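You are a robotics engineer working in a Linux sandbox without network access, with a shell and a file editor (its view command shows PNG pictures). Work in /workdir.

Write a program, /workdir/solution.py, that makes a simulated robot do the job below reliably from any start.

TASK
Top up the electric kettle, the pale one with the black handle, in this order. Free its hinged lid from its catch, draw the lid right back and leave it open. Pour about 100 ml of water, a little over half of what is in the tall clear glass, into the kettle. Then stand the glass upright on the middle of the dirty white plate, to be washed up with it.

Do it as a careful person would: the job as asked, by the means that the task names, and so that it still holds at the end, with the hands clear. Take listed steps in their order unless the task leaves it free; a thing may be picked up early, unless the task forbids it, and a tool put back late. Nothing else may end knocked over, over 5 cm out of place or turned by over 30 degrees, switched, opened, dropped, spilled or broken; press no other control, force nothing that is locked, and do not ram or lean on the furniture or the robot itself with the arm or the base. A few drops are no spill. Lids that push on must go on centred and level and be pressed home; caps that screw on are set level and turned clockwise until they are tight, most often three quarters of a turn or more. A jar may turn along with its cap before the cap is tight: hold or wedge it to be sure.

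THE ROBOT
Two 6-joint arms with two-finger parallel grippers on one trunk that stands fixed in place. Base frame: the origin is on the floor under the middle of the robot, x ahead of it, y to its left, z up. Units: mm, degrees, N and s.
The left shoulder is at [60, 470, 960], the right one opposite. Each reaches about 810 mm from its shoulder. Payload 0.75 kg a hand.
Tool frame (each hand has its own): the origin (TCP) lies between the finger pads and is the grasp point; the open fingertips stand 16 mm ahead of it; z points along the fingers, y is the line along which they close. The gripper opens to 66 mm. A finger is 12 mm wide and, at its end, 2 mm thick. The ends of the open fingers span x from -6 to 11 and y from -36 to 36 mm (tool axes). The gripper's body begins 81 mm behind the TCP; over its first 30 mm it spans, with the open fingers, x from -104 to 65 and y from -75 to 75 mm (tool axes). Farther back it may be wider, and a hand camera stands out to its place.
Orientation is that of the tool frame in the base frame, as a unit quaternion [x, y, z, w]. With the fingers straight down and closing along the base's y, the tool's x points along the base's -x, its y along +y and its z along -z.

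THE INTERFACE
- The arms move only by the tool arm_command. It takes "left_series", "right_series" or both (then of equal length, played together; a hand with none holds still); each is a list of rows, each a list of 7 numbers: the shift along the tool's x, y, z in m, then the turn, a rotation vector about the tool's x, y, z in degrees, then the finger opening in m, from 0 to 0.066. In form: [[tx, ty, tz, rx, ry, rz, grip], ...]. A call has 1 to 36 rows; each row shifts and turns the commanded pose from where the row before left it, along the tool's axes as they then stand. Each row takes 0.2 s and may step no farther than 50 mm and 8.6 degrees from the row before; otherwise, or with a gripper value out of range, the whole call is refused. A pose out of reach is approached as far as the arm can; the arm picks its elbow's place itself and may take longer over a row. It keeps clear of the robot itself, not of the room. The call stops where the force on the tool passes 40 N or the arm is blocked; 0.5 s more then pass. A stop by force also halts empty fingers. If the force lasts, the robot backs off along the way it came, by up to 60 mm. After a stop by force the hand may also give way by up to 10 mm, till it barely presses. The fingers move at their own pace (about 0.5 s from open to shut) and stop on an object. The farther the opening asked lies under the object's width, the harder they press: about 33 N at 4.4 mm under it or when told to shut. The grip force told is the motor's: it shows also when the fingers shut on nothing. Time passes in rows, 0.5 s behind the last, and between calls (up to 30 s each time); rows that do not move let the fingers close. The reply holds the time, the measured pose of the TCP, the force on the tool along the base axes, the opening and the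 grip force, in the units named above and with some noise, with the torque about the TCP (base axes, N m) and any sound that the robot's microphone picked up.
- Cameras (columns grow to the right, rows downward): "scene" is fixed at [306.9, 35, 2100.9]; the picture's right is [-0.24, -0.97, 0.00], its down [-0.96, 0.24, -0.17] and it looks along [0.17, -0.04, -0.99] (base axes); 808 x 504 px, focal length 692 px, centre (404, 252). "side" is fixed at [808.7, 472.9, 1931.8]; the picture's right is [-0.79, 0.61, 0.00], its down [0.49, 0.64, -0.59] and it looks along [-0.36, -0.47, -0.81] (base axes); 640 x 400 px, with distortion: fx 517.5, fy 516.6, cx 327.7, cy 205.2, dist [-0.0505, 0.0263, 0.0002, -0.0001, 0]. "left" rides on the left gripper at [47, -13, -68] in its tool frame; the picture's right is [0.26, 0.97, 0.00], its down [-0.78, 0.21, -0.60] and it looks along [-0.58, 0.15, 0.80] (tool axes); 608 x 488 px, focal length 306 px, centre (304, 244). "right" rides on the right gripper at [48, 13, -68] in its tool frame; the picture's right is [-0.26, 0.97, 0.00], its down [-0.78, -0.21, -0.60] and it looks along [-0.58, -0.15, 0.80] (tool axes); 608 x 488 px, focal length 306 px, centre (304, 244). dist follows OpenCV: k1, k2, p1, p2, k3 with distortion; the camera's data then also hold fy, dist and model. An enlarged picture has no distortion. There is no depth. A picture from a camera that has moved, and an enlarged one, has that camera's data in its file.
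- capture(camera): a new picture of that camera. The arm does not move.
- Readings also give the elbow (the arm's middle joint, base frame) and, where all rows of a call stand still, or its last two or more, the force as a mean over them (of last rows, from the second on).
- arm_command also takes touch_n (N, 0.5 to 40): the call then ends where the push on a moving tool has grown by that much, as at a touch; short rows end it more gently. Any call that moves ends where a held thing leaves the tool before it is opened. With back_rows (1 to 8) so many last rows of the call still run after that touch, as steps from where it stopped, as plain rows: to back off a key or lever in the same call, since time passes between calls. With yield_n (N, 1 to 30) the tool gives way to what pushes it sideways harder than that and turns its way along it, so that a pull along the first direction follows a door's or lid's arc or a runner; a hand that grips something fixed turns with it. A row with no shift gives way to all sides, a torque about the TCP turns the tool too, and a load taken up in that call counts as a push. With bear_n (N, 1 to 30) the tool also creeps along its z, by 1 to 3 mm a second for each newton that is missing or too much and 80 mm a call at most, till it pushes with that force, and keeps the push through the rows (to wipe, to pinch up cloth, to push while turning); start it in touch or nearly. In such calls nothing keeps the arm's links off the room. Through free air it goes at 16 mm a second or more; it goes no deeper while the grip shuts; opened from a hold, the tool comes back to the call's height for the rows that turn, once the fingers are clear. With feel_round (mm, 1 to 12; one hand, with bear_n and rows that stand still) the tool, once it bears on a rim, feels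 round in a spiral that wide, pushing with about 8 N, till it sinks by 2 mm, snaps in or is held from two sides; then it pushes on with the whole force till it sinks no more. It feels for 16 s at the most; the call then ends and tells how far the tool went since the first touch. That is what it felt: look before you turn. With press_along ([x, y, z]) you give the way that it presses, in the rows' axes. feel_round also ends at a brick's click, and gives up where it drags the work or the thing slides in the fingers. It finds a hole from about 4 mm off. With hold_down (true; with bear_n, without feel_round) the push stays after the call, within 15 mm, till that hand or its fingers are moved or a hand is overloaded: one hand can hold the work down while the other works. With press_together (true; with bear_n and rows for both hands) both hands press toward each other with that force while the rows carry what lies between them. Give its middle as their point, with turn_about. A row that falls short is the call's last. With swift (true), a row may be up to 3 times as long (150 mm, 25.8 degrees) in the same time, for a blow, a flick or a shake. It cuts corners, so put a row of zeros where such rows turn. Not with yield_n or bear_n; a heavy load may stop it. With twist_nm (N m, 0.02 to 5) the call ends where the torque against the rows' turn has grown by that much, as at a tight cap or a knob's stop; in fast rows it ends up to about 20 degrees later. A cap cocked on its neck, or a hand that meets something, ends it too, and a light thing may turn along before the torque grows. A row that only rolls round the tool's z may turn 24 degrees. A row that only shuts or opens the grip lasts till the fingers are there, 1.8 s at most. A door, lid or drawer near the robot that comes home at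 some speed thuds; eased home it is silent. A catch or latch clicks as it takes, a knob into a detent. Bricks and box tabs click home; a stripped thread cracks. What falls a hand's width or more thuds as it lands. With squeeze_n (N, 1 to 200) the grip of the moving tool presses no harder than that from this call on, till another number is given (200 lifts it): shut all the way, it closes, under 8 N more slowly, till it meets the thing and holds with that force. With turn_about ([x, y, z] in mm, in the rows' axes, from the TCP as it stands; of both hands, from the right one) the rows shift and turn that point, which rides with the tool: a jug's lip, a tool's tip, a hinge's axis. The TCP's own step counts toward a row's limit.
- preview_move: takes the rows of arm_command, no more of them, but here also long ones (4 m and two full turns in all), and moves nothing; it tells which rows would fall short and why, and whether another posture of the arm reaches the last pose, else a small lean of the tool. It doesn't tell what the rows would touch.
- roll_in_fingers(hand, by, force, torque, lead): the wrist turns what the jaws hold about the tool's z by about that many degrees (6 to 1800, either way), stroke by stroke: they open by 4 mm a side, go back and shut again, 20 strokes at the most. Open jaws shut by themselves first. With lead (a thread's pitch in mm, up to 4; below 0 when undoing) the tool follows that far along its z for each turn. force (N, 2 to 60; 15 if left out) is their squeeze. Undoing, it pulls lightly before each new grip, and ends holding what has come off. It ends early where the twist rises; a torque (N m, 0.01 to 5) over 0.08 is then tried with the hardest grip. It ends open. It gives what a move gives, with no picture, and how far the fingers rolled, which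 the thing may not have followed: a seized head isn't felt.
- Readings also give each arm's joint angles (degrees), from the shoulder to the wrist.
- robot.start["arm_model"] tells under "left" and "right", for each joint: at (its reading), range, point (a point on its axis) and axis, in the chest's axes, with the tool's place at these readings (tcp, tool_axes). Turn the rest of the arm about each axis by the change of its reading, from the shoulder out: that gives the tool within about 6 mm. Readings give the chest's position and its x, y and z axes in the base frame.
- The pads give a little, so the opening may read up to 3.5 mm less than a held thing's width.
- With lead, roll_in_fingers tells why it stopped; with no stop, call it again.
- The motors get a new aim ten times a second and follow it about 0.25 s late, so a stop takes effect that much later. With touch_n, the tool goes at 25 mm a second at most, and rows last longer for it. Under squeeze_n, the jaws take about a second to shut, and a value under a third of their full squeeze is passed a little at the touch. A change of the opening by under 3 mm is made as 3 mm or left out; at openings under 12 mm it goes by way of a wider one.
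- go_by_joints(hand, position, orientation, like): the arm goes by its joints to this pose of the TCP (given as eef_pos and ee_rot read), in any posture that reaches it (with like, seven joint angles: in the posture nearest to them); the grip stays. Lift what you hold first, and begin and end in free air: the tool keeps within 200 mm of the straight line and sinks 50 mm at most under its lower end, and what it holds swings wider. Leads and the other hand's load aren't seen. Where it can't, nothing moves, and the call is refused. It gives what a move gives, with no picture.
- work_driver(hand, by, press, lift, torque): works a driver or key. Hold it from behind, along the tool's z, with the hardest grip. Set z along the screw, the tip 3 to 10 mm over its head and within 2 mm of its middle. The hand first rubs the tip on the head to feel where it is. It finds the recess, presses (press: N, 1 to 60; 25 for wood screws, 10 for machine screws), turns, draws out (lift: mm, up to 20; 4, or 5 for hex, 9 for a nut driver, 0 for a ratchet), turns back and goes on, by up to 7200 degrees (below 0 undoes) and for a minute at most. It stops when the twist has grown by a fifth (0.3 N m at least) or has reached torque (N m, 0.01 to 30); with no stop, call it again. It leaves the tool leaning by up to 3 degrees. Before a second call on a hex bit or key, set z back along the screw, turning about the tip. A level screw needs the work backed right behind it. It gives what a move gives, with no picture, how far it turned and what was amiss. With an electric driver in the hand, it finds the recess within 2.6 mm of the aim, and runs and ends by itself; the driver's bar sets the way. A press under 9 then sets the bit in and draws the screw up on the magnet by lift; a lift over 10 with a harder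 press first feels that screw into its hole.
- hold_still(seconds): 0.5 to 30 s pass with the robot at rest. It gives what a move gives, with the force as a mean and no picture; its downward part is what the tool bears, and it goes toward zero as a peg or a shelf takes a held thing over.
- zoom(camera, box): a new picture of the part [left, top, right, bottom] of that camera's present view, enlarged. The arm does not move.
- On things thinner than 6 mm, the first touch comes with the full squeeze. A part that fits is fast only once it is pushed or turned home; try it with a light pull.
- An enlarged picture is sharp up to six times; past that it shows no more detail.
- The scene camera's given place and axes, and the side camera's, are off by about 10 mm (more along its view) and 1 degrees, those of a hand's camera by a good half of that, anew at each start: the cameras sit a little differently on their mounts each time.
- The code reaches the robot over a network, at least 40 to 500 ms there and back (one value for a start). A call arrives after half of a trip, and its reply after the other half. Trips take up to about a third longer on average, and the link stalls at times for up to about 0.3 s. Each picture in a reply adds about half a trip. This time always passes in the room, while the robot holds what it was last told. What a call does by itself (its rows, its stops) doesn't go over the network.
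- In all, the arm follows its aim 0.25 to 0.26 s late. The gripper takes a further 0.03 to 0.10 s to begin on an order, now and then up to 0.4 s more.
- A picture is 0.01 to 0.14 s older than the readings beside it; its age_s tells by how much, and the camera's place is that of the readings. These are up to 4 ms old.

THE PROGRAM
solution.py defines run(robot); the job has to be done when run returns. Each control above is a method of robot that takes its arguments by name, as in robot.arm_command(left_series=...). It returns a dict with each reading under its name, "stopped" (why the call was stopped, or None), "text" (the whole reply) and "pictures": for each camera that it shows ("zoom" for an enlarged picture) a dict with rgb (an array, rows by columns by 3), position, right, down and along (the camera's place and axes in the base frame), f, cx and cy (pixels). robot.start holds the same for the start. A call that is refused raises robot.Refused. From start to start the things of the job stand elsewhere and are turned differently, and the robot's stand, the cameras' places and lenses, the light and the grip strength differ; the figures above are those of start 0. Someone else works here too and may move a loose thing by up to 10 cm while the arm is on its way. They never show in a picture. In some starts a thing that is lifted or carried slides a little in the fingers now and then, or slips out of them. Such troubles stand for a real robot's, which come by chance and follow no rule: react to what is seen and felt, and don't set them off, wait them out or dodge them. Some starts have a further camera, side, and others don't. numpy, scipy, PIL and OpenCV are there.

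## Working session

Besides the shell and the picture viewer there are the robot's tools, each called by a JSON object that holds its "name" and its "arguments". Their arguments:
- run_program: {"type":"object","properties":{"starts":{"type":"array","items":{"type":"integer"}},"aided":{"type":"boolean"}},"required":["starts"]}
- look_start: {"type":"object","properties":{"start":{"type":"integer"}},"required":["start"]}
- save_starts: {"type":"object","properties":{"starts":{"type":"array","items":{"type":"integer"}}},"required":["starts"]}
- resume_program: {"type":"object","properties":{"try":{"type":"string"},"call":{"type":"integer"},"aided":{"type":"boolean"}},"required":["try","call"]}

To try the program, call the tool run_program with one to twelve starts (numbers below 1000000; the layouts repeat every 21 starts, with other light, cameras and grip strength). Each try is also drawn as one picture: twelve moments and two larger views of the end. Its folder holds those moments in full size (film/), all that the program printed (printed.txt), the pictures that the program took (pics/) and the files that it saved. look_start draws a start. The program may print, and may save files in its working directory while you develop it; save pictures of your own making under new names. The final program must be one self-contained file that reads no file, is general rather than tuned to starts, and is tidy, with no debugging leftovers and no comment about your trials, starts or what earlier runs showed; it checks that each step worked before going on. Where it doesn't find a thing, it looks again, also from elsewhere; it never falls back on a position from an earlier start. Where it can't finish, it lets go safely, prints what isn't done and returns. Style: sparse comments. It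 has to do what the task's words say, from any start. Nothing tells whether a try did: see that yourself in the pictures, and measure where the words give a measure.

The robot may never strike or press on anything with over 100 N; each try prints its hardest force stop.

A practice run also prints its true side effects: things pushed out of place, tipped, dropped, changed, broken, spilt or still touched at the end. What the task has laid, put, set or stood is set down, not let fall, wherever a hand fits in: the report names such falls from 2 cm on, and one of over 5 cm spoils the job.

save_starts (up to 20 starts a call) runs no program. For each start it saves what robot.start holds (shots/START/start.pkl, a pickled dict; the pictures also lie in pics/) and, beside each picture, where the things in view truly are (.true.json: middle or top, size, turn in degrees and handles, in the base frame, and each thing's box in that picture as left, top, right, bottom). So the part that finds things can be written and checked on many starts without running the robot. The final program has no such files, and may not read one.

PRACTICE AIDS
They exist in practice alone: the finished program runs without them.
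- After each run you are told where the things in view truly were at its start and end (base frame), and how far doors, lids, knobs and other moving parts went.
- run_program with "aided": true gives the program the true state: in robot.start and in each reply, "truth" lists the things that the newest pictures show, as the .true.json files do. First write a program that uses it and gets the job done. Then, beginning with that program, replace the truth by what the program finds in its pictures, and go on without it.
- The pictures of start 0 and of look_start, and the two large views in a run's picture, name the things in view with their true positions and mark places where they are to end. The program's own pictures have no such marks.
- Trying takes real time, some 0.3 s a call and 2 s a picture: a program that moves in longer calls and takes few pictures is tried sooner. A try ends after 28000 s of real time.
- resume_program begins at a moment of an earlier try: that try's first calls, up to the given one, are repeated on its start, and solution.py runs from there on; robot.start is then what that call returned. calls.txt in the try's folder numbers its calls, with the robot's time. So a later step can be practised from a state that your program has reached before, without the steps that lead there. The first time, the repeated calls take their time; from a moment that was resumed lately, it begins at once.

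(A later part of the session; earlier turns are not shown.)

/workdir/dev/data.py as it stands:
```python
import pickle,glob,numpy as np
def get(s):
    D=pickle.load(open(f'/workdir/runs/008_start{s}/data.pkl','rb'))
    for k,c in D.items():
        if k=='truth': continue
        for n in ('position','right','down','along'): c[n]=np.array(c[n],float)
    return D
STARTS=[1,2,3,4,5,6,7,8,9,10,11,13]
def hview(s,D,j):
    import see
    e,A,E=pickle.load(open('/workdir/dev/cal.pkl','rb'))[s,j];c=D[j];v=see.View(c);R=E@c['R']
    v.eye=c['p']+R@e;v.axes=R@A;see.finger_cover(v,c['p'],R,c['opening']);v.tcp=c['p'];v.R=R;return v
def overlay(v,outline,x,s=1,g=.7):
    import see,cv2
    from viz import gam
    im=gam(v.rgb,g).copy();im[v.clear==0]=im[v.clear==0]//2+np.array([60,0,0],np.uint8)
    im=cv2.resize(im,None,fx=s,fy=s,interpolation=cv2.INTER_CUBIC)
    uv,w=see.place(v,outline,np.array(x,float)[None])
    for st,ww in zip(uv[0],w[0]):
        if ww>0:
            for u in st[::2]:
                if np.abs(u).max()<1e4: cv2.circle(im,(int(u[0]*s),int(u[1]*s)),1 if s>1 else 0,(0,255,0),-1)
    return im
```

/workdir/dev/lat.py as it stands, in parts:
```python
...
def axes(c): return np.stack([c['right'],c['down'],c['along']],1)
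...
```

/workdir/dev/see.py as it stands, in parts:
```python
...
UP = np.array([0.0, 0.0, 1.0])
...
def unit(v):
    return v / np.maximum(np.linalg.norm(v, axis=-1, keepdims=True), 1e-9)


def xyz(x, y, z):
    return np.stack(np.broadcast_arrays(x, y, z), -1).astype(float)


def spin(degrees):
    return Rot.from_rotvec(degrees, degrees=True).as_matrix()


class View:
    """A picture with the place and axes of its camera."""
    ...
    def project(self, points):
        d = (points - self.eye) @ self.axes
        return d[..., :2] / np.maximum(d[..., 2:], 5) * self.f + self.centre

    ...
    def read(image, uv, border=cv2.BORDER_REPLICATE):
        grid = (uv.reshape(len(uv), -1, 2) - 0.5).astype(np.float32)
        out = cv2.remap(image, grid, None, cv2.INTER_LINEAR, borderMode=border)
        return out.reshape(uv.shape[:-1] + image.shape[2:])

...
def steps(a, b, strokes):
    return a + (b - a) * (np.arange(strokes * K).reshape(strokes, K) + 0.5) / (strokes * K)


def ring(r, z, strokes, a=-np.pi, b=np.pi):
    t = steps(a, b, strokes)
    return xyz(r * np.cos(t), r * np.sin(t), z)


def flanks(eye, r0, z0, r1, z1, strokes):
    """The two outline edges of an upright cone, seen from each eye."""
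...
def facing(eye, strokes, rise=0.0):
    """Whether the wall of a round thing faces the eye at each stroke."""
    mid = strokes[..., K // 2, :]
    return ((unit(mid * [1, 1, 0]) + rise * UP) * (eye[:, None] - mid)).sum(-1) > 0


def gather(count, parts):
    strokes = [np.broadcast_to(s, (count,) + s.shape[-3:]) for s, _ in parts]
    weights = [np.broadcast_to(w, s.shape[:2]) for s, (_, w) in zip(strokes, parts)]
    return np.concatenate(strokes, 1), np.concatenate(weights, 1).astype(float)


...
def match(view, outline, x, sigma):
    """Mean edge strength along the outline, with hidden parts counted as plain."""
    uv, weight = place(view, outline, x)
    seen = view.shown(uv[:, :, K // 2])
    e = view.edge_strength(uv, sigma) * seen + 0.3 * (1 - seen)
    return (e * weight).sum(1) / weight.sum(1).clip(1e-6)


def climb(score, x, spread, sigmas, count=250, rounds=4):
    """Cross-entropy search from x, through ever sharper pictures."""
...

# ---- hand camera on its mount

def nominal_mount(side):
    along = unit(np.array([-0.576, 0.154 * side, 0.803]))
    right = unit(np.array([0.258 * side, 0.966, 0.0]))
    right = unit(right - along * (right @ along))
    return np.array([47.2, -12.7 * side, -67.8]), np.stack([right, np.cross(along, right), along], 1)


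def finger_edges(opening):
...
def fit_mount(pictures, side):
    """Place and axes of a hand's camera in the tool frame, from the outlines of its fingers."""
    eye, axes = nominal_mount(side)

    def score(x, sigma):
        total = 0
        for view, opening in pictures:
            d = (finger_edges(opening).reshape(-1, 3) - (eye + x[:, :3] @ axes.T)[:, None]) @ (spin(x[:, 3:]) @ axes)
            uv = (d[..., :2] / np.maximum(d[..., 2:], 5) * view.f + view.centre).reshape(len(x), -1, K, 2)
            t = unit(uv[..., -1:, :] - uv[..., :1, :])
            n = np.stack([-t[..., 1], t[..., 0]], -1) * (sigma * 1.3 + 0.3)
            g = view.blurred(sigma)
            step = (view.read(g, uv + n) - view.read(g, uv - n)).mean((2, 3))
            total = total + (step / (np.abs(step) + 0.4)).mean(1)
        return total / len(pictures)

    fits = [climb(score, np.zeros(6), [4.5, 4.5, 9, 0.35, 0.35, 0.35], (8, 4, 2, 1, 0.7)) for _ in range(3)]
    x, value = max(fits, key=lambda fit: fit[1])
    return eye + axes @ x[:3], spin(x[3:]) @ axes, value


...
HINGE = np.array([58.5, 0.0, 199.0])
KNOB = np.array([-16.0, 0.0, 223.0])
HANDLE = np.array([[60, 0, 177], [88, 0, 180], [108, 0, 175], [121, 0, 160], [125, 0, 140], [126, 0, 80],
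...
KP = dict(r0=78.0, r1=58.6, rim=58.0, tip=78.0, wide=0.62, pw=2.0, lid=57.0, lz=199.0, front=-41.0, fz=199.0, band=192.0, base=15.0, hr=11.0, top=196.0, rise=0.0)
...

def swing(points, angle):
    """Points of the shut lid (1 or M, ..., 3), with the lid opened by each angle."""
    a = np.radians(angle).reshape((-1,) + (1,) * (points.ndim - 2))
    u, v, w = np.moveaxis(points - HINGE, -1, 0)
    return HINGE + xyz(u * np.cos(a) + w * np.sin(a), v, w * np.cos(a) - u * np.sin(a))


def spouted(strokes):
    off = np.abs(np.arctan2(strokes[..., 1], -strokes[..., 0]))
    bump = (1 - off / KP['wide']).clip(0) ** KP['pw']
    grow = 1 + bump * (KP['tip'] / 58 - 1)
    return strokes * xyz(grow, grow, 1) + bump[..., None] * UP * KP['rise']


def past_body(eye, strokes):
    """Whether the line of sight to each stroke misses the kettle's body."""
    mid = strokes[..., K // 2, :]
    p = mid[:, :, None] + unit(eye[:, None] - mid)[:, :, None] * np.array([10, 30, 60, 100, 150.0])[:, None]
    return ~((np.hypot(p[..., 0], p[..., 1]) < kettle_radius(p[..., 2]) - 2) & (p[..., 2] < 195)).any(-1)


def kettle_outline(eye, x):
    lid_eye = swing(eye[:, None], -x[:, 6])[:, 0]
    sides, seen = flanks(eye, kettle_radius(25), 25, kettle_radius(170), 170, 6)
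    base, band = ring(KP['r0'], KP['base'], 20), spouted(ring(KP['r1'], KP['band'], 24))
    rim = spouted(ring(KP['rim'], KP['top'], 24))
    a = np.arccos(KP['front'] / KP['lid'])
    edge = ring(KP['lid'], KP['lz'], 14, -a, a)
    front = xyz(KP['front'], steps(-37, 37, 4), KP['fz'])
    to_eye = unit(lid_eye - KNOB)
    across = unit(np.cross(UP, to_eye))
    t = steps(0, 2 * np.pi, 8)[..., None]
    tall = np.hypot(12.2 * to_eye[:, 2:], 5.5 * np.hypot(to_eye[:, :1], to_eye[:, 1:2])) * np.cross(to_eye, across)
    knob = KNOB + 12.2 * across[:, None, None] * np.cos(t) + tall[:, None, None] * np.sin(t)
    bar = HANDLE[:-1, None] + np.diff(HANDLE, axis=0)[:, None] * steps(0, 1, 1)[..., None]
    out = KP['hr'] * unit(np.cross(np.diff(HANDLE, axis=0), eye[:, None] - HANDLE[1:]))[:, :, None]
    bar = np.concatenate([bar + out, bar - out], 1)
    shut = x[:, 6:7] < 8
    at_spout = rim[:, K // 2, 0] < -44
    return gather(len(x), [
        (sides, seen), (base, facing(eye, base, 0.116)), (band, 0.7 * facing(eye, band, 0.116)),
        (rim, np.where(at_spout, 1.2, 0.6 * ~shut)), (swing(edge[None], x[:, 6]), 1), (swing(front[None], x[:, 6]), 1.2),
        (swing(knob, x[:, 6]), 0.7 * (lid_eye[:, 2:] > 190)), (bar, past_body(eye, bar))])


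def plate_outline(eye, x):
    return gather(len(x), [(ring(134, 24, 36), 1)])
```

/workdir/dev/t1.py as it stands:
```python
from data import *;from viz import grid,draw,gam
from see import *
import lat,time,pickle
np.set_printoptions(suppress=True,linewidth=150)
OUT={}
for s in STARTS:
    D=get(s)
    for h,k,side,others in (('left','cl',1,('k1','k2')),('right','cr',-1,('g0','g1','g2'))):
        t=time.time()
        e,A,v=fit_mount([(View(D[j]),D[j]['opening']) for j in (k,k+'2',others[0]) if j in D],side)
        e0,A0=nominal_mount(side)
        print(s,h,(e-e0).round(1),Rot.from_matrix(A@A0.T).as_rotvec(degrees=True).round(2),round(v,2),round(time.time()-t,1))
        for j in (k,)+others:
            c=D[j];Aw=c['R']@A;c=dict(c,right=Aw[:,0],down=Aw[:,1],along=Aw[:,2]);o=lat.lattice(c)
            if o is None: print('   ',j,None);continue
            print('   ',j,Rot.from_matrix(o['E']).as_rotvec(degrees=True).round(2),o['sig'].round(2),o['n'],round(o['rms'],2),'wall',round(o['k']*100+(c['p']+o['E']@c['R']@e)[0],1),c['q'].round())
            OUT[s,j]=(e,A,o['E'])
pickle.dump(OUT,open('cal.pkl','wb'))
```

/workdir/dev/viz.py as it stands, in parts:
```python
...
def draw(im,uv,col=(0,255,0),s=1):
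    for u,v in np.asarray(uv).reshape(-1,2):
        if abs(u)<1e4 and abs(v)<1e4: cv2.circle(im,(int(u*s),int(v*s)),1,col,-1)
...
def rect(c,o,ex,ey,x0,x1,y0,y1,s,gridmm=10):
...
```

View /workdir/pics/z.png

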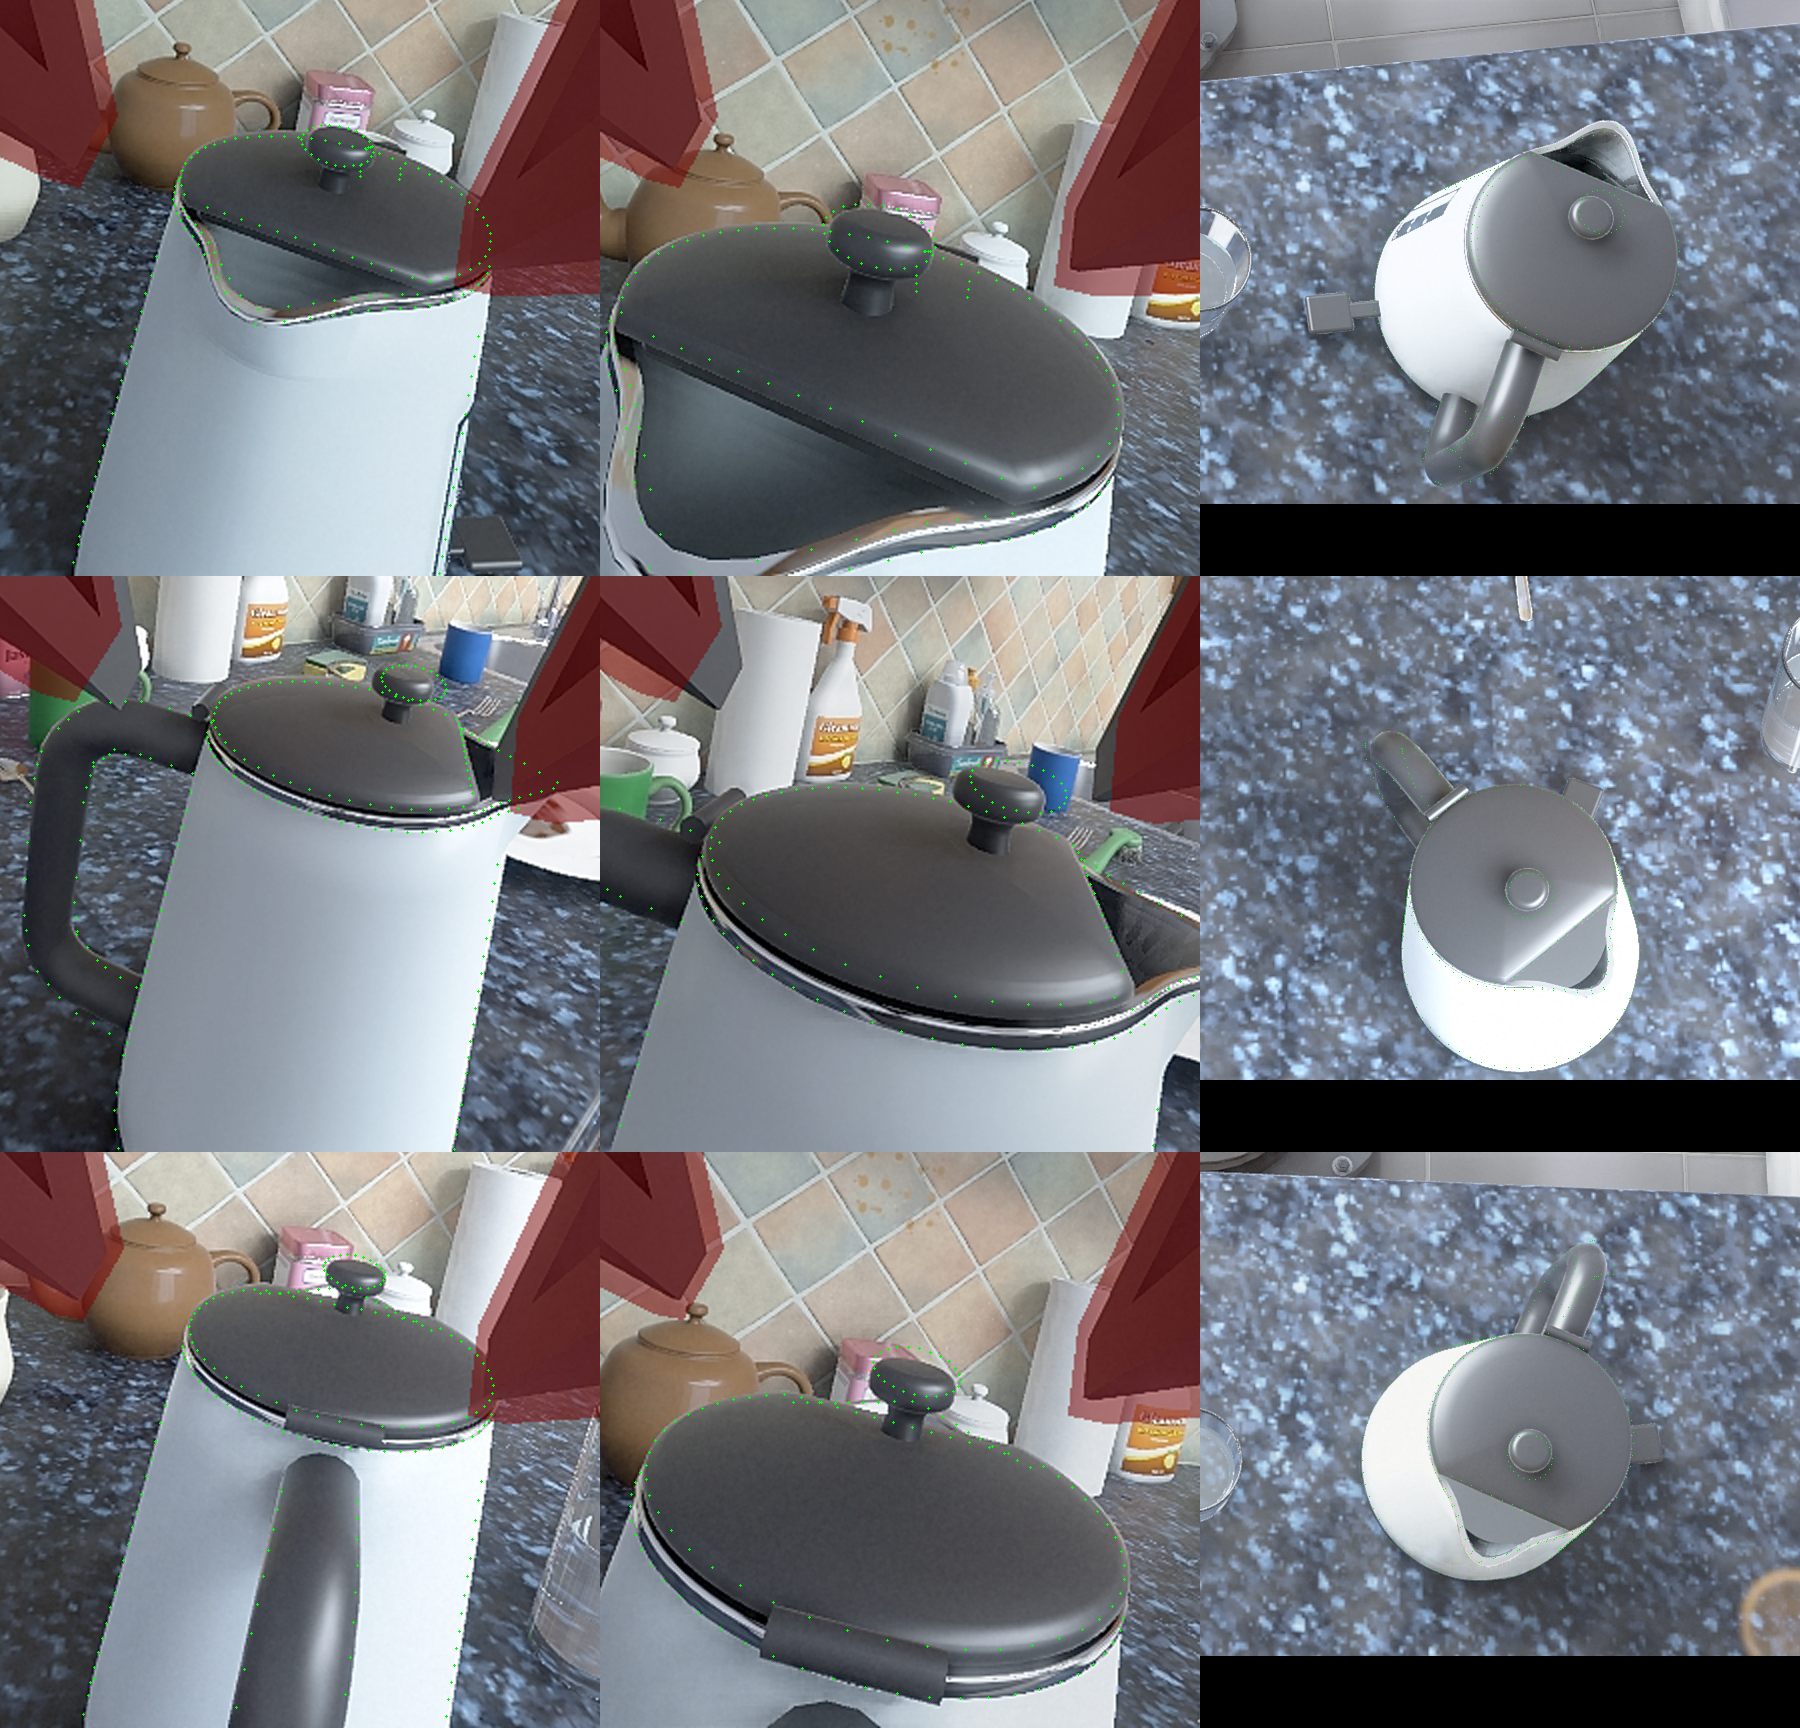

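```bash
cd /workdir/dev; python3 - <<'E'
s=open('see.py').read()
old=s[s.index("    fits = [climb(score, np.zeros(6)"):s.index("    x, value = max(fits")]
new='''    t = np.arange(-12, 12.1, 1.5)
    grid = np.pad(np.stack(np.meshgrid(t, t, 2 * t), -1).reshape(-1, 3), ((0, 0), (0, 3)))
    seeds = peaks(grid, in_batches(score, grid, 4), 5, 5)
    fits = [climb(score, x, [1.5, 1.5, 3, 0.35, 0.35, 0.35], (3, 1.8, 1, 0.7), 150) for x in seeds]
'''
s=s.replace(old,new)
s=s.replace('''# ---- hand camera on its mount''','''def in_batches(score, x, sigma):
    return np.concatenate([score(x[i:i + 800], sigma) for i in range(0, len(x), 800)])


def peaks(x, value, count, apart):
    """The best rows of x that lie apart from each other."""
    value, out = value.copy(), []
    while len(out) < count and np.isfinite(value.max()):
        out.append(x[value.argmax()])
        value[np.linalg.norm(x - out[-1], axis=1) < apart] = -np.inf
    return out


# ---- hand camera on its mount''')
open('see.py','w').write(s)
E
python3 t1.py | grep -v '^  '
cat > t4.py <<'E'
from data import *;from viz import grid,draw,gam,rect
from see import *
ims=[]
for s,j in ((7,'k1'),(7,'k2'),(12,None),(9,'k1'),(9,'k2'),(2,'k2'),(10,'k2')):
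    if j is None: continue
    D=get(s);T=D['truth'];g=np.array(T['kettle lid']['centre']);g[2]=910;yaw=T['electric kettle']['yaw']
    v=hview(s,D,j);x,val=climb(lambda x,sg:match(v,kettle_outline,x,sg),np.r_[g,0,0,yaw,0],[4,4,3,0,0,.5,0],(5,3,1.8,1))
    c=dict(rgb=gam(v.rgb,.6),position=v.eye,right=v.axes[:,0],down=v.axes[:,1],along=v.axes[:,2],f=v.f,cx=v.centre[0],cy=v.centre[1])
    print(s,j,x[:3]-g,val)
    u=spin([0,0,yaw])[:,0]
    if j=='k1' and s in (7,9): ims.append(rect(c,x[:3],u,UP,-100,150,0,240,3.5))
    elif s in (7,9): ims.append(rect(c,x[:3],u,UP,-100,75,130,240,5))
grid([ims[0],ims[2],ims[1],ims[3]],2)
E
python3 t4.py
```

```text
1 left [-4.   6.7  3.5] [-0.3  -0.43 -0.  ] 0.62 0.5
1 right [ 9.4  3.7 -5.6] [ 0.11  0.45 -0.14] 0.64 0.5
2 left [ 1.4 -0.9 -3. ] [-0.15 -0.25 -0.14] 0.55 0.5
2 right [-7.5  1.5  2.4] [-0.07  0.25 -0.23] 0.6 0.5
3 left [ 0.5 -5.  -6.5] [ 0.2  -0.31 -0.04] 0.57 0.7
3 right [-8.7  3.7  4.6] [ 0.22  0.29 -0.11] 0.62 0.7
4 left [ 1.   1.7 -4.3] [ 0.33 -0.12 -0.42] 0.6 0.7
4 right [ 0.2 -0.4  1.8] [ 0.07  0.24 -0.47] 0.6 0.7
5 left [-3.9  2.4 11.4] [-0.2   0.07 -0.29] 0.6 0.5
5 right [ 3.8 -0.7  3.1] [-0.41  0.13  0.06] 0.63 0.5
6 left [-3.3  2.1 -3.3] [-0.35 -0.27  0.1 ] 0.58 0.5
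6 right [-8.4 -3.8  5.2] [-0.48 -0.15  0.26] 0.64 0.5
7 left [ 1.8 -1.4  9.9] [ 0.35  0.22 -0.57] 0.56 0.5
7 right [ 9.8 -4.4 -9.3] [-0.26  0.12  0.53] 0.62 0.5
8 left [-9.2  2.3  8.8] [ 0.14 -0.24 -0.22] 0.55 0.5
8 right [ 1.3  5.1 -5.3] [-0.04 -0.   -0.03] 0.64 0.5
9 left [ 2.2 -3.1  2.8] [-0.24 -0.4   0.35] 0.63 0.5
9 right [ 5.8  9.  -2.9] [-0.01  0.27 -0.02] 0.64 0.5
10 left [1.3 2.1 8.5] [-0.45  0.11  0.66] 0.56 0.7
10 right [  2.9   4.1 -10.2] [ 0.01  0.08 -0.06] 0.58 0.7
11 left [-4.6  0.6  8. ] [ 0.16 -0.1  -0.5 ] 0.59 0.5
11 right [ 4.7 -0.1 -0.5] [-0.12  0.13  0.24] 0.6 0.5
13 left [ 2.3 -4.6 -2.8] [-0.19 -0.02  0.07] 0.55 0.5
13 right [-10.    0.3   4.7] [ 0.14  0.11 -0.28] 0.66 0.5
7 k1 [  2.07969081 -18.80237189  -4.27233238] 0.5776377768123439
7 k2 [-1.83673811 -2.64790977 10.20307935] 0.41784120404510605
9 k1 [-0.67522843 -4.57084787  3.16053549] 0.5363775894499172
9 k2 [-1.02147852e+00 -4.83090283e+00 -2.43337668e-04] 0.42963523510715756
2 k2 [ 4.74352635 10.40033569 -0.59003754] 0.4374627208032207
10 k2 [-0.80338663  5.12894988  3.5003427 ] 0.4330825273519885
```

View /workdir/pics/z.png

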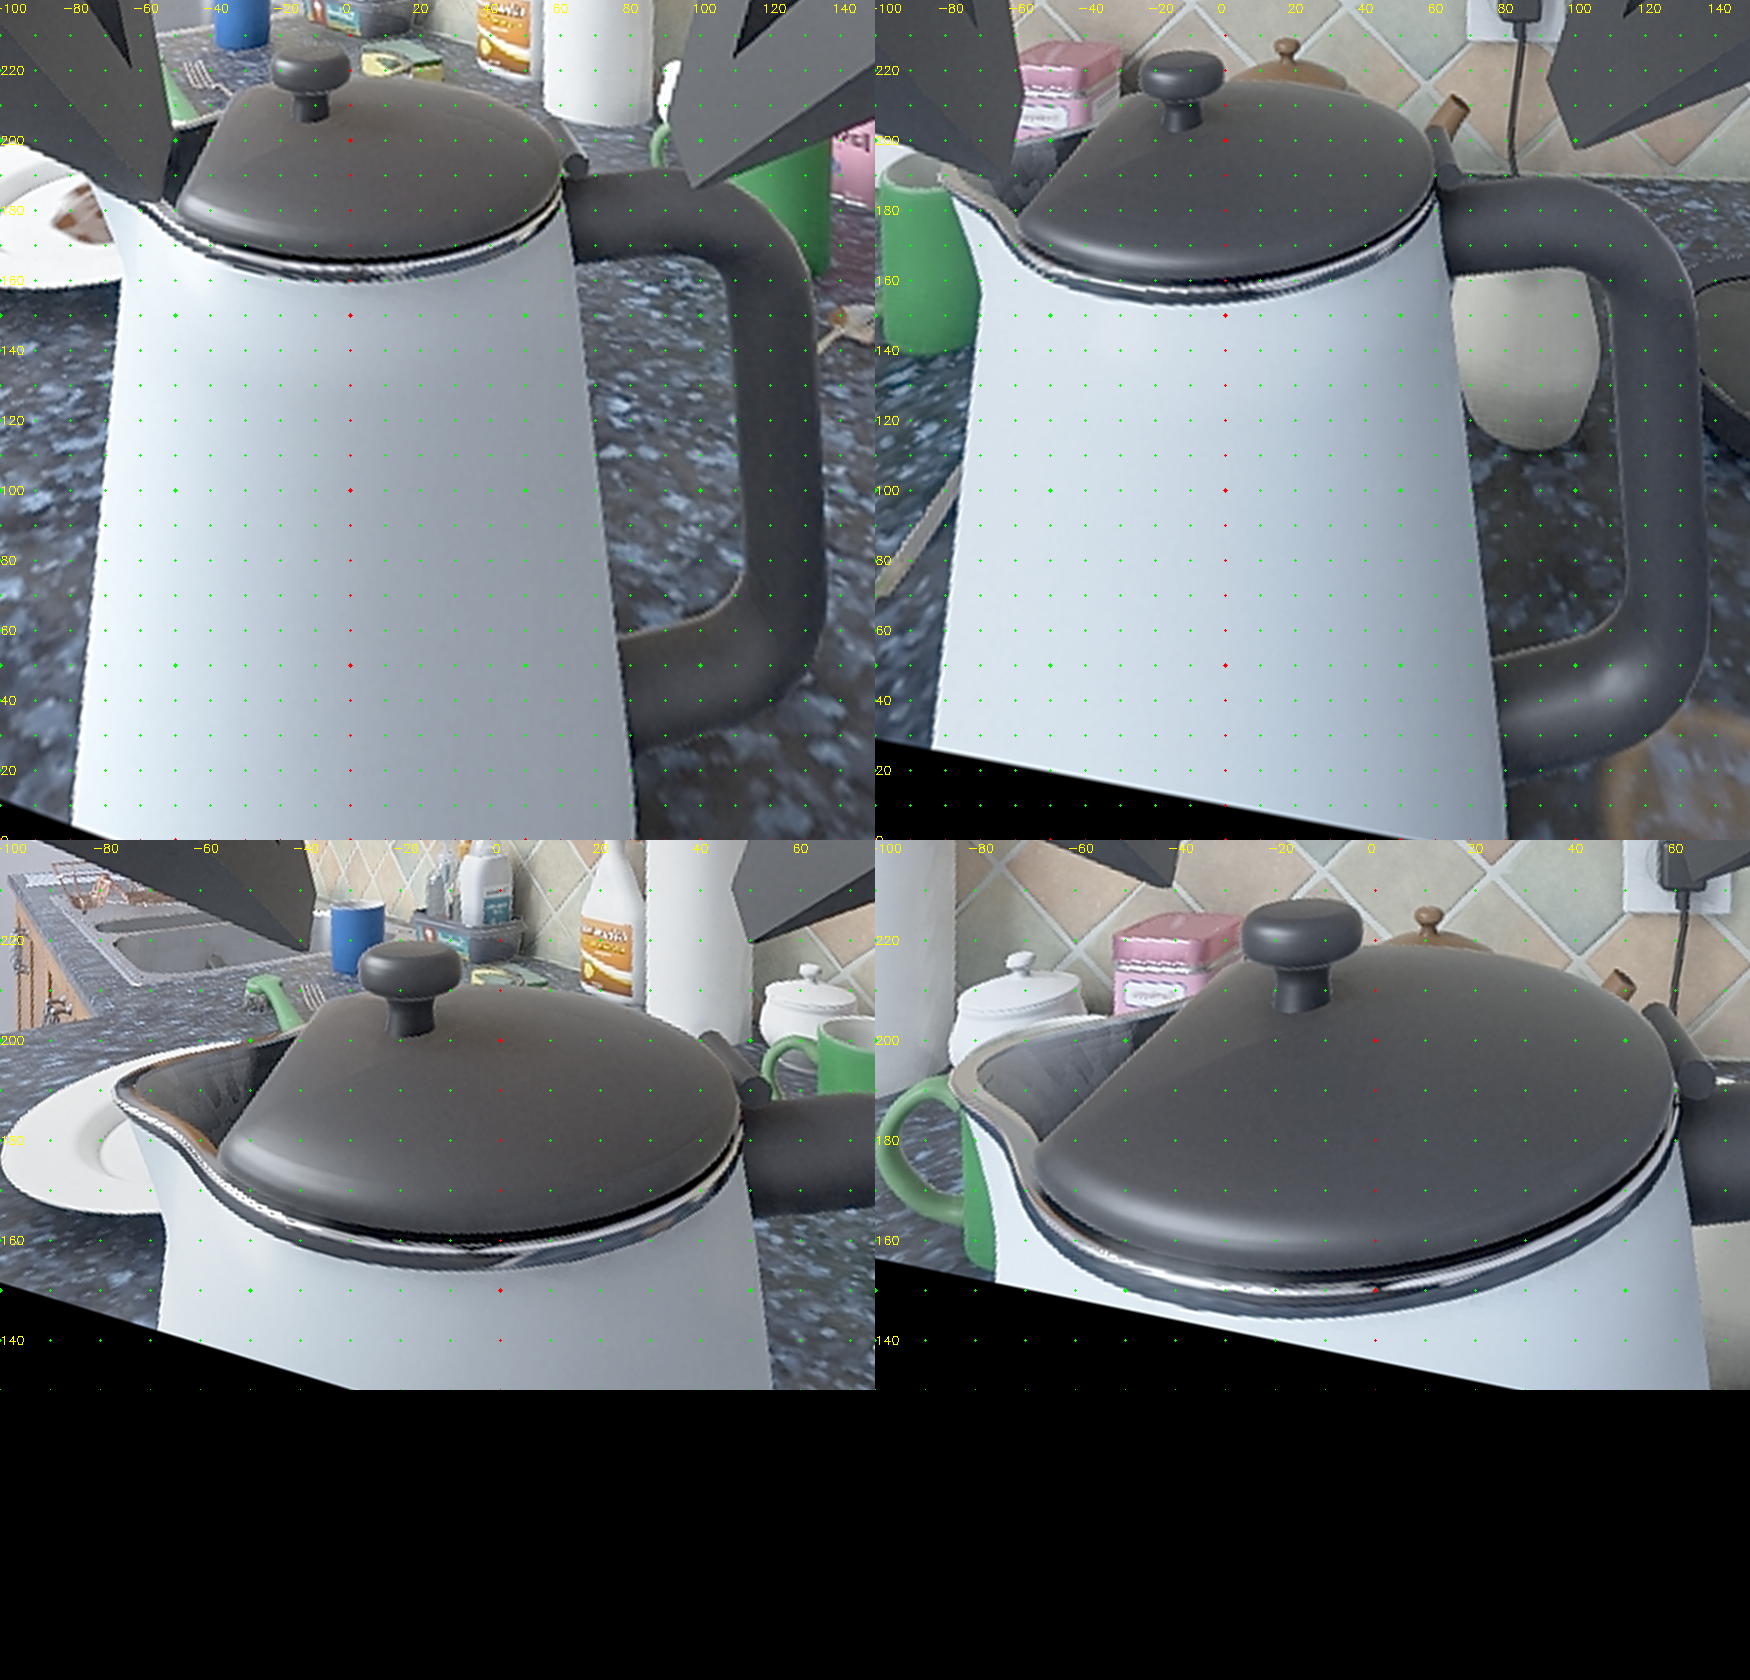

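```bash
cd /workdir/dev; cat > t5.py <<'E'
from data import *;from viz import grid,draw,gam,rect
from see import *
D=get(7);ims=[]
e0,A0=nominal_mount(1)
for j in ('cl','k1','k2'):
    v=View(D[j]);im=gam(v.rgb)
    for e,col in (([1.8,-1.4,9.9],(255,0,0)),([9.3,-1.67,-10.1],(0,255,0))):
        v.eye=e0+e;v.axes=A0;draw(im,v.project(finger_edges(66)),col)
    ims.append(im)
grid(ims,3)
E
python3 t5.py
```

```text
(no output)
```

View /workdir/pics/z.png

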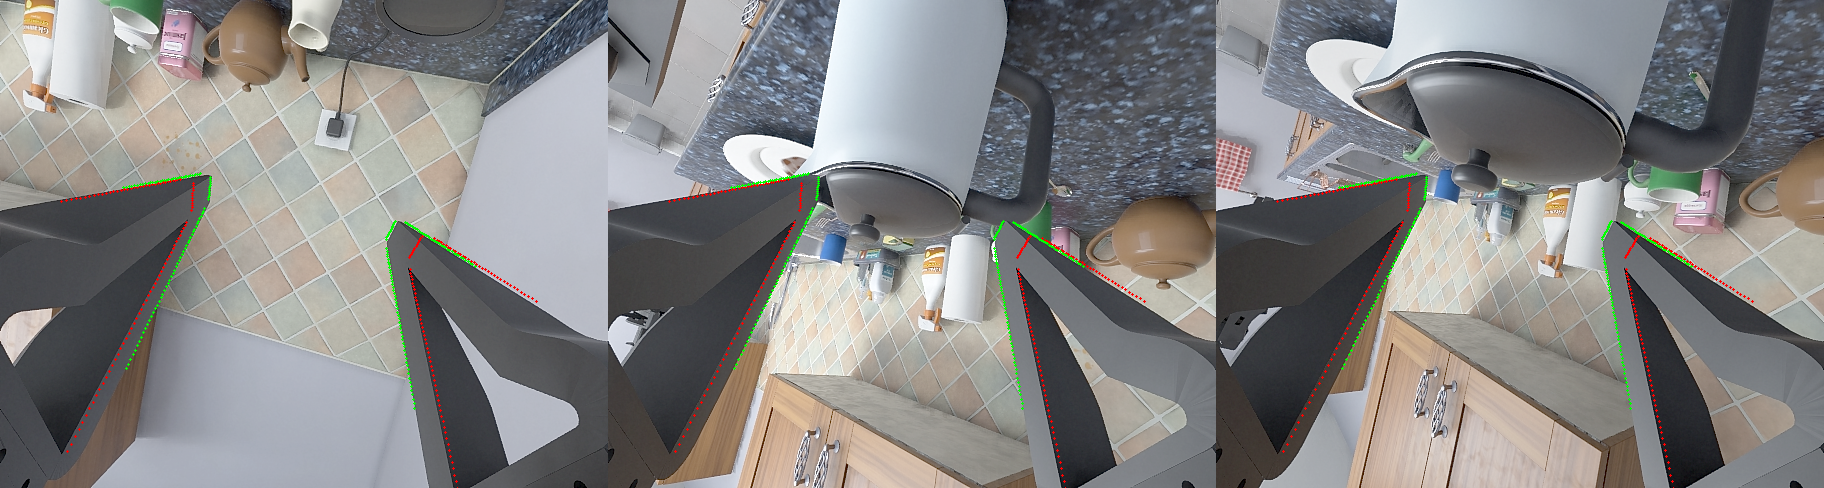

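```bash
cd /workdir/dev; python3 - <<'E'
s=open('see.py').read()
s=s.replace('''            step = (view.read(g, uv + n) - view.read(g, uv - n)).mean((2, 3))
            total = total + (step / (np.abs(step) + 0.4)).mean(1)''','''            step = (np.exp(view.read(g, uv + n)) - np.exp(view.read(g, uv - n))).mean((2, 3))
            total = total + (step / (np.abs(step) + 50)).mean(1)''')
old=s[s.index("KNOB = np.array"):s.index("def swing")]
new='''KP = dict(r0=78.0, r1=58.6, rim=58.0, tip=79.0, wide=0.62, pw=2.0, lid=56.0, lz=201.0, front=-41.0, fz=200.0, band=191.0, base=15.0, hr=11.0, top=196.0, rise=0.0,
          ku=-16.0, kz=222.0, kr=11.5, kh=5.0, rb=58.6, near=57.0, nz=196.0, h0=177.0, h1=177.0, h2=121.0, h3=124.0, h4=40.0, c1=104.0, c2=155.0, c3=68.0, c4=104.0, h5=46.0, rb0=78.0, dome=0.0)


def kettle_radius(z):
    return KP['r0'] + (KP['r1'] - KP['r0']) * (z - 20) / 172


'''
s=s.replace(old,new)
old=s[s.index("def kettle_outline"):s.index("def plate_outline")]
new='''def kettle_outline(eye, x):
    p = KP
    KNOB = np.array([p['ku'], 0, p['kz']])
    HANDLE = xyz([64, 85, p['c1'], p['h2'], (p['h2'] + p['h3']) / 2, p['h3'], p['c4'], 80], 0,
                 [p['h0'], (p['h0'] + p['h1']) / 2, p['h1'], p['c2'], 110, p['c3'], p['h5'], p['h4']])
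    lid_eye = swing(eye[:, None], -x[:, 6])[:, 0]
    sides, seen = flanks(eye, kettle_radius(25), 25, kettle_radius(165), 165, 6)
    base, band = ring(p['rb0'], p['base'], 20), spouted(ring(p['rb'], p['band'], 24))
    rim = spouted(ring(p['rim'], p['top'], 24))
    a = np.arccos(p['front'] / p['lid'])
    edge = ring(p['lid'], p['lz'], 14, -a, a)
    front = xyz(p['front'], steps(-35, 35, 4), p['fz'])
    to_eye = unit(lid_eye - KNOB)
    across = unit(np.cross(UP, to_eye))
    t = steps(0, 2 * np.pi, 8)[..., None]
    tall = np.hypot(p['kr'] * to_eye[:, 2:], p['kh'] * np.hypot(to_eye[:, :1], to_eye[:, 1:2])) * np.cross(to_eye, across)
    knob = KNOB + p['kr'] * across[:, None, None] * np.cos(t) + tall[:, None, None] * np.sin(t)
    bar = HANDLE[:-1, None] + np.diff(HANDLE, axis=0)[:, None] * steps(0, 1, 1)[..., None]
    out = p['hr'] * unit(np.cross(np.diff(HANDLE, axis=0), eye[:, None] - HANDLE[1:]))[:, :, None]
    bar = np.concatenate([bar + out, bar - out], 1)
    shut = x[:, 6:7] < 8
    at_spout = rim[:, K // 2, 0] < -44
    return gather(len(x), [
        (sides, seen), (base, facing(eye, base, 0.116)), (band, facing(eye, band, 0.116)),
        (rim, np.where(at_spout, 1.0, 0.6 * ~shut) * ~facing(eye, rim, -0.3)),
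        (swing(edge[None], x[:, 6]), ~shut | ~facing(lid_eye, edge, -0.3)), (swing(front[None], x[:, 6]), 1.0),
        (swing(knob, x[:, 6]), 0.7 * (lid_eye[:, 2:] > 190)), (bar, past_body(eye, bar))])


'''
s=s.replace(old,new)
open('see.py','w').write(s)
E
python3 t1.py | grep -v '^  '
cat > t6.py <<'E'
from data import *;from viz import grid,draw,gam
from see import *
import see,time,sys
np.set_printoptions(suppress=True,linewidth=150)
ALL=[]
for s in STARTS:
    D=get(s);T=D['truth'];g=np.array(T['kettle lid']['centre']);g[2]=910;yaw=T['electric kettle']['yaw']
    for j in ('k1','k2','zk'):
        v=hview(s,D,j) if j!='zk' else View(D[j])
        x0=np.r_[g,0,0,yaw,0]
        sp=[4,4,2,0,0,.3,0] if j!='zk' else [15,15,10,.7,.7,.7,0]
        x,val=max((climb(lambda x,sg:match(v,kettle_outline,x,sg),x0,sp,(5,3,1.8,1)) for _ in range(2)),key=lambda a:a[1])
        ALL.append([v,x,s,j,x0])
for rnd,sg in enumerate((2,2,1.5,1.5,1,1,1)):
    for name in KP:
        if name in('near','nz','dome','ku'): continue
        st={'wide':.03,'pw':.2}.get(name,1 if name[0] in 'hc' and name!='hr' else .4)
        old=KP[name];vals=old+st*np.arange(-3,4);r=[]
        for a in vals:
            KP[name]=a;r.append(np.mean([match(v,kettle_outline,x[None],sg)[0] for v,x,*_ in ALL]))
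        KP[name]=float(round(vals[np.argmax(r)],2))
    for a in ALL:
        v,x,s,j,x0=a;a[1],_=climb(lambda x,sg:match(v,kettle_outline,x,sg),x,[2,2,1,0,0,0,0] if j!='zk' else [2,2,4,.3,.3,.3,0],(2,sg),120)
    print(max(r),KP)
for v,x,s,j,x0 in ALL:
    if j!='zk': print(s,j,(x-x0).round(1)[:3],end='\n' if j=='k2' else '  ')
print(np.mean([x-x0 for v,x,s,j,x0 in ALL if j=='k1'],0),np.mean([x-x0 for v,x,s,j,x0 in ALL if j=='k2'],0))
grid([overlay(v,kettle_outline,x,2)[::-1,::-1][400:,300:900] for v,x,s,j,x0 in ALL if s in (3,7,13) and j!='zk'],3)
E
time python3 t6.py
```

```text
1 left [-4.   6.6  3.3] [-0.31 -0.43 -0.02] 0.57 0.5
1 right [ 9.3  3.5 -6.3] [ 0.02  0.6  -0.16] 0.62 0.5
2 left [ 1.5 -1.  -3.2] [-0.18 -0.31 -0.13] 0.51 0.5
2 right [-7.5  1.5  2.1] [-0.05  0.22 -0.2 ] 0.57 0.5
3 left [ 0.6 -5.1 -6.9] [ 0.14 -0.33 -0.06] 0.52 0.8
3 right [-8.5  3.6  4.4] [ 0.18  0.16 -0.17] 0.56 0.7
4 left [ 1.   1.7 -4.6] [ 0.28 -0.11 -0.4 ] 0.57 0.8
4 right [ 0.2 -0.4  1.5] [ 0.05  0.23 -0.48] 0.54 0.7
5 left [-3.9  2.4 11.3] [-0.25  0.06 -0.28] 0.57 0.5
5 right [ 3.9 -0.7  3. ] [-0.39  0.07  0.05] 0.59 0.5
6 left [-3.2  2.1 -3.5] [-0.31 -0.33  0.09] 0.51 0.5
6 right [-8.4 -3.8  5. ] [-0.49 -0.12  0.26] 0.57 0.5
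7 left [ 9.2 -1.8 -9.2] [ 0.27  0.04 -0.21] 0.49 0.5
7 right [10.  -4.3 -9.4] [-0.22  0.02  0.52] 0.54 0.5
8 left [-9.1  2.2  8.5] [ 0.12 -0.31 -0.25] 0.5 0.5
8 right [ 1.3  5.1 -5.6] [-0.05 -0.01 -0.03] 0.57 0.5
9 left [ 2.2 -3.1  2.5] [-0.23 -0.39  0.36] 0.58 0.5
9 right [ 5.9  9.  -3.3] [-0.04  0.24 -0.02] 0.61 0.5
10 left [1.4 2.2 8. ] [-0.41  0.2   0.7 ] 0.53 0.7
10 right [  2.9   4.1 -10.8] [ 0.02  0.16 -0.06] 0.53 0.7
11 left [-4.5  0.5  7.9] [ 0.16 -0.16 -0.51] 0.58 0.5
11 right [ 4.6  0.1 -1. ] [-0.01  0.25  0.28] 0.55 0.5
13 left [ 2.3 -4.6 -3.4] [-0.18  0.09  0.07] 0.53 0.5
13 right [-10.    0.3   4.5] [ 0.13  0.14 -0.29] 0.65 0.5
0.575848450776919 {'r0': 79.2, 'r1': 59.4, 'rim': 58.0, 'tip': 78.2, 'wide': 0.59, 'pw': 1.8, 'lid': 57.2, 'lz': 199.8, 'front': -41.0, 'fz': 199.2, 'band': 191.0, 'base': 16.2, 'hr': 11.0, 'top': 195.2, 'rise': 1.2, 'ku': -16.0, 'kz': 221.6, 'kr': 10.7, 'kh': 4.2, 'rb': 58.6, 'near': 57.0, 'nz': 196.0, 'h0': 177.0, 'h1': 177.0, 'h2': 121.0, 'h3': 124.0, 'h4': 39.0, 'c1': 101.0, 'c2': 158.0, 'c3': 65.0, 'c4': 101.0, 'h5': 47.0, 'rb0': 78.0, 'dome': 0.0}
0.5859053614318698 {'r0': 79.2, 'r1': 59.4, 'rim': 58.0, 'tip': 77.4, 'wide': 0.59, 'pw': 1.8, 'lid': 57.6, 'lz': 199.0, 'front': -41.8, 'fz': 198.0, 'band': 191.0, 'base': 17.0, 'hr': 11.0, 'top': 194.8, 'rise': 0.8, 'ku': -16.0, 'kz': 221.6, 'kr': 10.7, 'kh': 4.2, 'rb': 58.6, 'near': 57.0, 'nz': 196.0, 'h0': 177.0, 'h1': 177.0, 'h2': 121.0, 'h3': 124.0, 'h4': 39.0, 'c1': 101.0, 'c2': 161.0, 'c3': 65.0, 'c4': 100.0, 'h5': 47.0, 'rb0': 78.0, 'dome': 0.0}
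0.580532230271817 {'r0': 79.2, 'r1': 59.4, 'rim': 58.0, 'tip': 77.4, 'wide': 0.59, 'pw': 1.8, 'lid': 58.0, 'lz': 198.6, 'front': -42.6, 'fz': 197.6, 'band': 191.4, 'base': 17.4, 'hr': 11.0, 'top': 194.8, 'rise': 0.4, 'ku': -16.0, 'kz': 221.6, 'kr': 10.7, 'kh': 4.2, 'rb': 58.6, 'near': 57.0, 'nz': 196.0, 'h0': 177.0, 'h1': 177.0, 'h2': 121.0, 'h3': 124.0, 'h4': 40.0, 'c1': 102.0, 'c2': 162.0, 'c3': 64.0, 'c4': 100.0, 'h5': 47.0, 'rb0': 78.0, 'dome': 0.0}
0.584529829083042 {'r0': 79.2, 'r1': 59.4, 'rim': 58.0, 'tip': 77.4, 'wide': 0.59, 'pw': 1.8, 'lid': 58.4, 'lz': 198.2, 'front': -42.6, 'fz': 197.2, 'band': 191.4, 'base': 17.4, 'hr': 11.0, 'top': 194.8, 'rise': 0.4, 'ku': -16.0, 'kz': 221.6, 'kr': 10.7, 'kh': 4.2, 'rb': 58.6, 'near': 57.0, 'nz': 196.0, 'h0': 177.0, 'h1': 177.0, 'h2': 121.0, 'h3': 124.0, 'h4': 40.0, 'c1': 101.0, 'c2': 164.0, 'c3': 64.0, 'c4': 100.0, 'h5': 47.0, 'rb0': 78.0, 'dome': 0.0}
0.5661146526560672 {'r0': 79.2, 'r1': 59.4, 'rim': 58.4, 'tip': 77.0, 'wide': 0.59, 'pw': 1.8, 'lid': 58.4, 'lz': 198.6, 'front': -43.0, 'fz': 197.2, 'band': 191.4, 'base': 17.4, 'hr': 11.0, 'top': 195.2, 'rise': 0.0, 'ku': -16.0, 'kz': 221.6, 'kr': 11.1, 'kh': 3.8, 'rb': 58.2, 'near': 57.0, 'nz': 196.0, 'h0': 177.0, 'h1': 177.0, 'h2': 121.0, 'h3': 125.0, 'h4': 39.0, 'c1': 101.0, 'c2': 164.0, 'c3': 64.0, 'c4': 100.0, 'h5': 46.0, 'rb0': 78.0, 'dome': 0.0}
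0.5727286200503685 {'r0': 79.2, 'r1': 59.4, 'rim': 58.4, 'tip': 77.0, 'wide': 0.59, 'pw': 1.8, 'lid': 58.4, 'lz': 198.2, 'front': -43.0, 'fz': 197.2, 'band': 191.4, 'base': 17.8, 'hr': 11.0, 'top': 195.2, 'rise': 0.0, 'ku': -16.0, 'kz': 221.6, 'kr': 11.1, 'kh': 3.8, 'rb': 58.2, 'near': 57.0, 'nz': 196.0, 'h0': 177.0, 'h1': 177.0, 'h2': 121.0, 'h3': 125.0, 'h4': 39.0, 'c1': 100.0, 'c2': 164.0, 'c3': 64.0, 'c4': 101.0, 'h5': 45.0, 'rb0': 78.0, 'dome': 0.0}
0.5746717077129246 {'r0': 79.2, 'r1': 59.4, 'rim': 58.4, 'tip': 77.0, 'wide': 0.59, 'pw': 1.8, 'lid': 58.4, 'lz': 198.2, 'front': -43.0, 'fz': 197.2, 'band': 191.4, 'base': 17.8, 'hr': 11.0, 'top': 195.2, 'rise': 0.0, 'ku': -16.0, 'kz': 221.2, 'kr': 11.1, 'kh': 3.8, 'rb': 58.2, 'near': 57.0, 'nz': 196.0, 'h0': 177.0, 'h1': 177.0, 'h2': 121.0, 'h3': 125.0, 'h4': 39.0, 'c1': 99.0, 'c2': 164.0, 'c3': 64.0, 'c4': 102.0, 'h5': 45.0, 'rb0': 78.4, 'dome': 0.0}
1 k1 [-3.   4.8  2.8]  1 k2 [1.8 2.5 0.4]
2 k1 [-0.8  5.5 -0.3]  2 k2 [ 7.  10.5 -1.6]
3 k1 [-5.7  1.8  4.2]  3 k2 [-3.4  0.7  4.2]
4 k1 [-0.8  0.5  4. ]  4 k2 [ 1.9 -0.6  1.8]
5 k1 [-2.8 -2.3  5.8]  5 k2 [-2.4 -2.1  4.5]
6 k1 [ 3.7 -1.3 -1.7]  6 k2 [ 6.8  2.5 -3.8]
7 k1 [-6.5 -6.4  7. ]  7 k2 [-7.5 -7.   6.6]
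8 k1 [ 4.6 -4.7 -0. ]  8 k2 [2.5 0.6 2.1]
9 k1 [-1.6 -4.4  2.9]  9 k2 [-4.6 -6.5  3.3]
10 k1 [-0.1 -0.9  3.6]  10 k2 [2.3 2.6 4. ]
11 k1 [-2.3  0.7  3.8]  11 k2 [-2.9  2.2  3.3]
13 k1 [ 3.2 -0.8  1.5]  13 k2 [ 3.9 -2.8  0.5]
[-1.01224372 -0.62814647  2.80937452  0.          0.          0.05810721  0.        ] [ 0.44187994  0.20880649  2.10166066  0.          0.         -0.05261356  0.        ]
real	1m28.182s
user	1m27.733s
sys	0m3.330s
```

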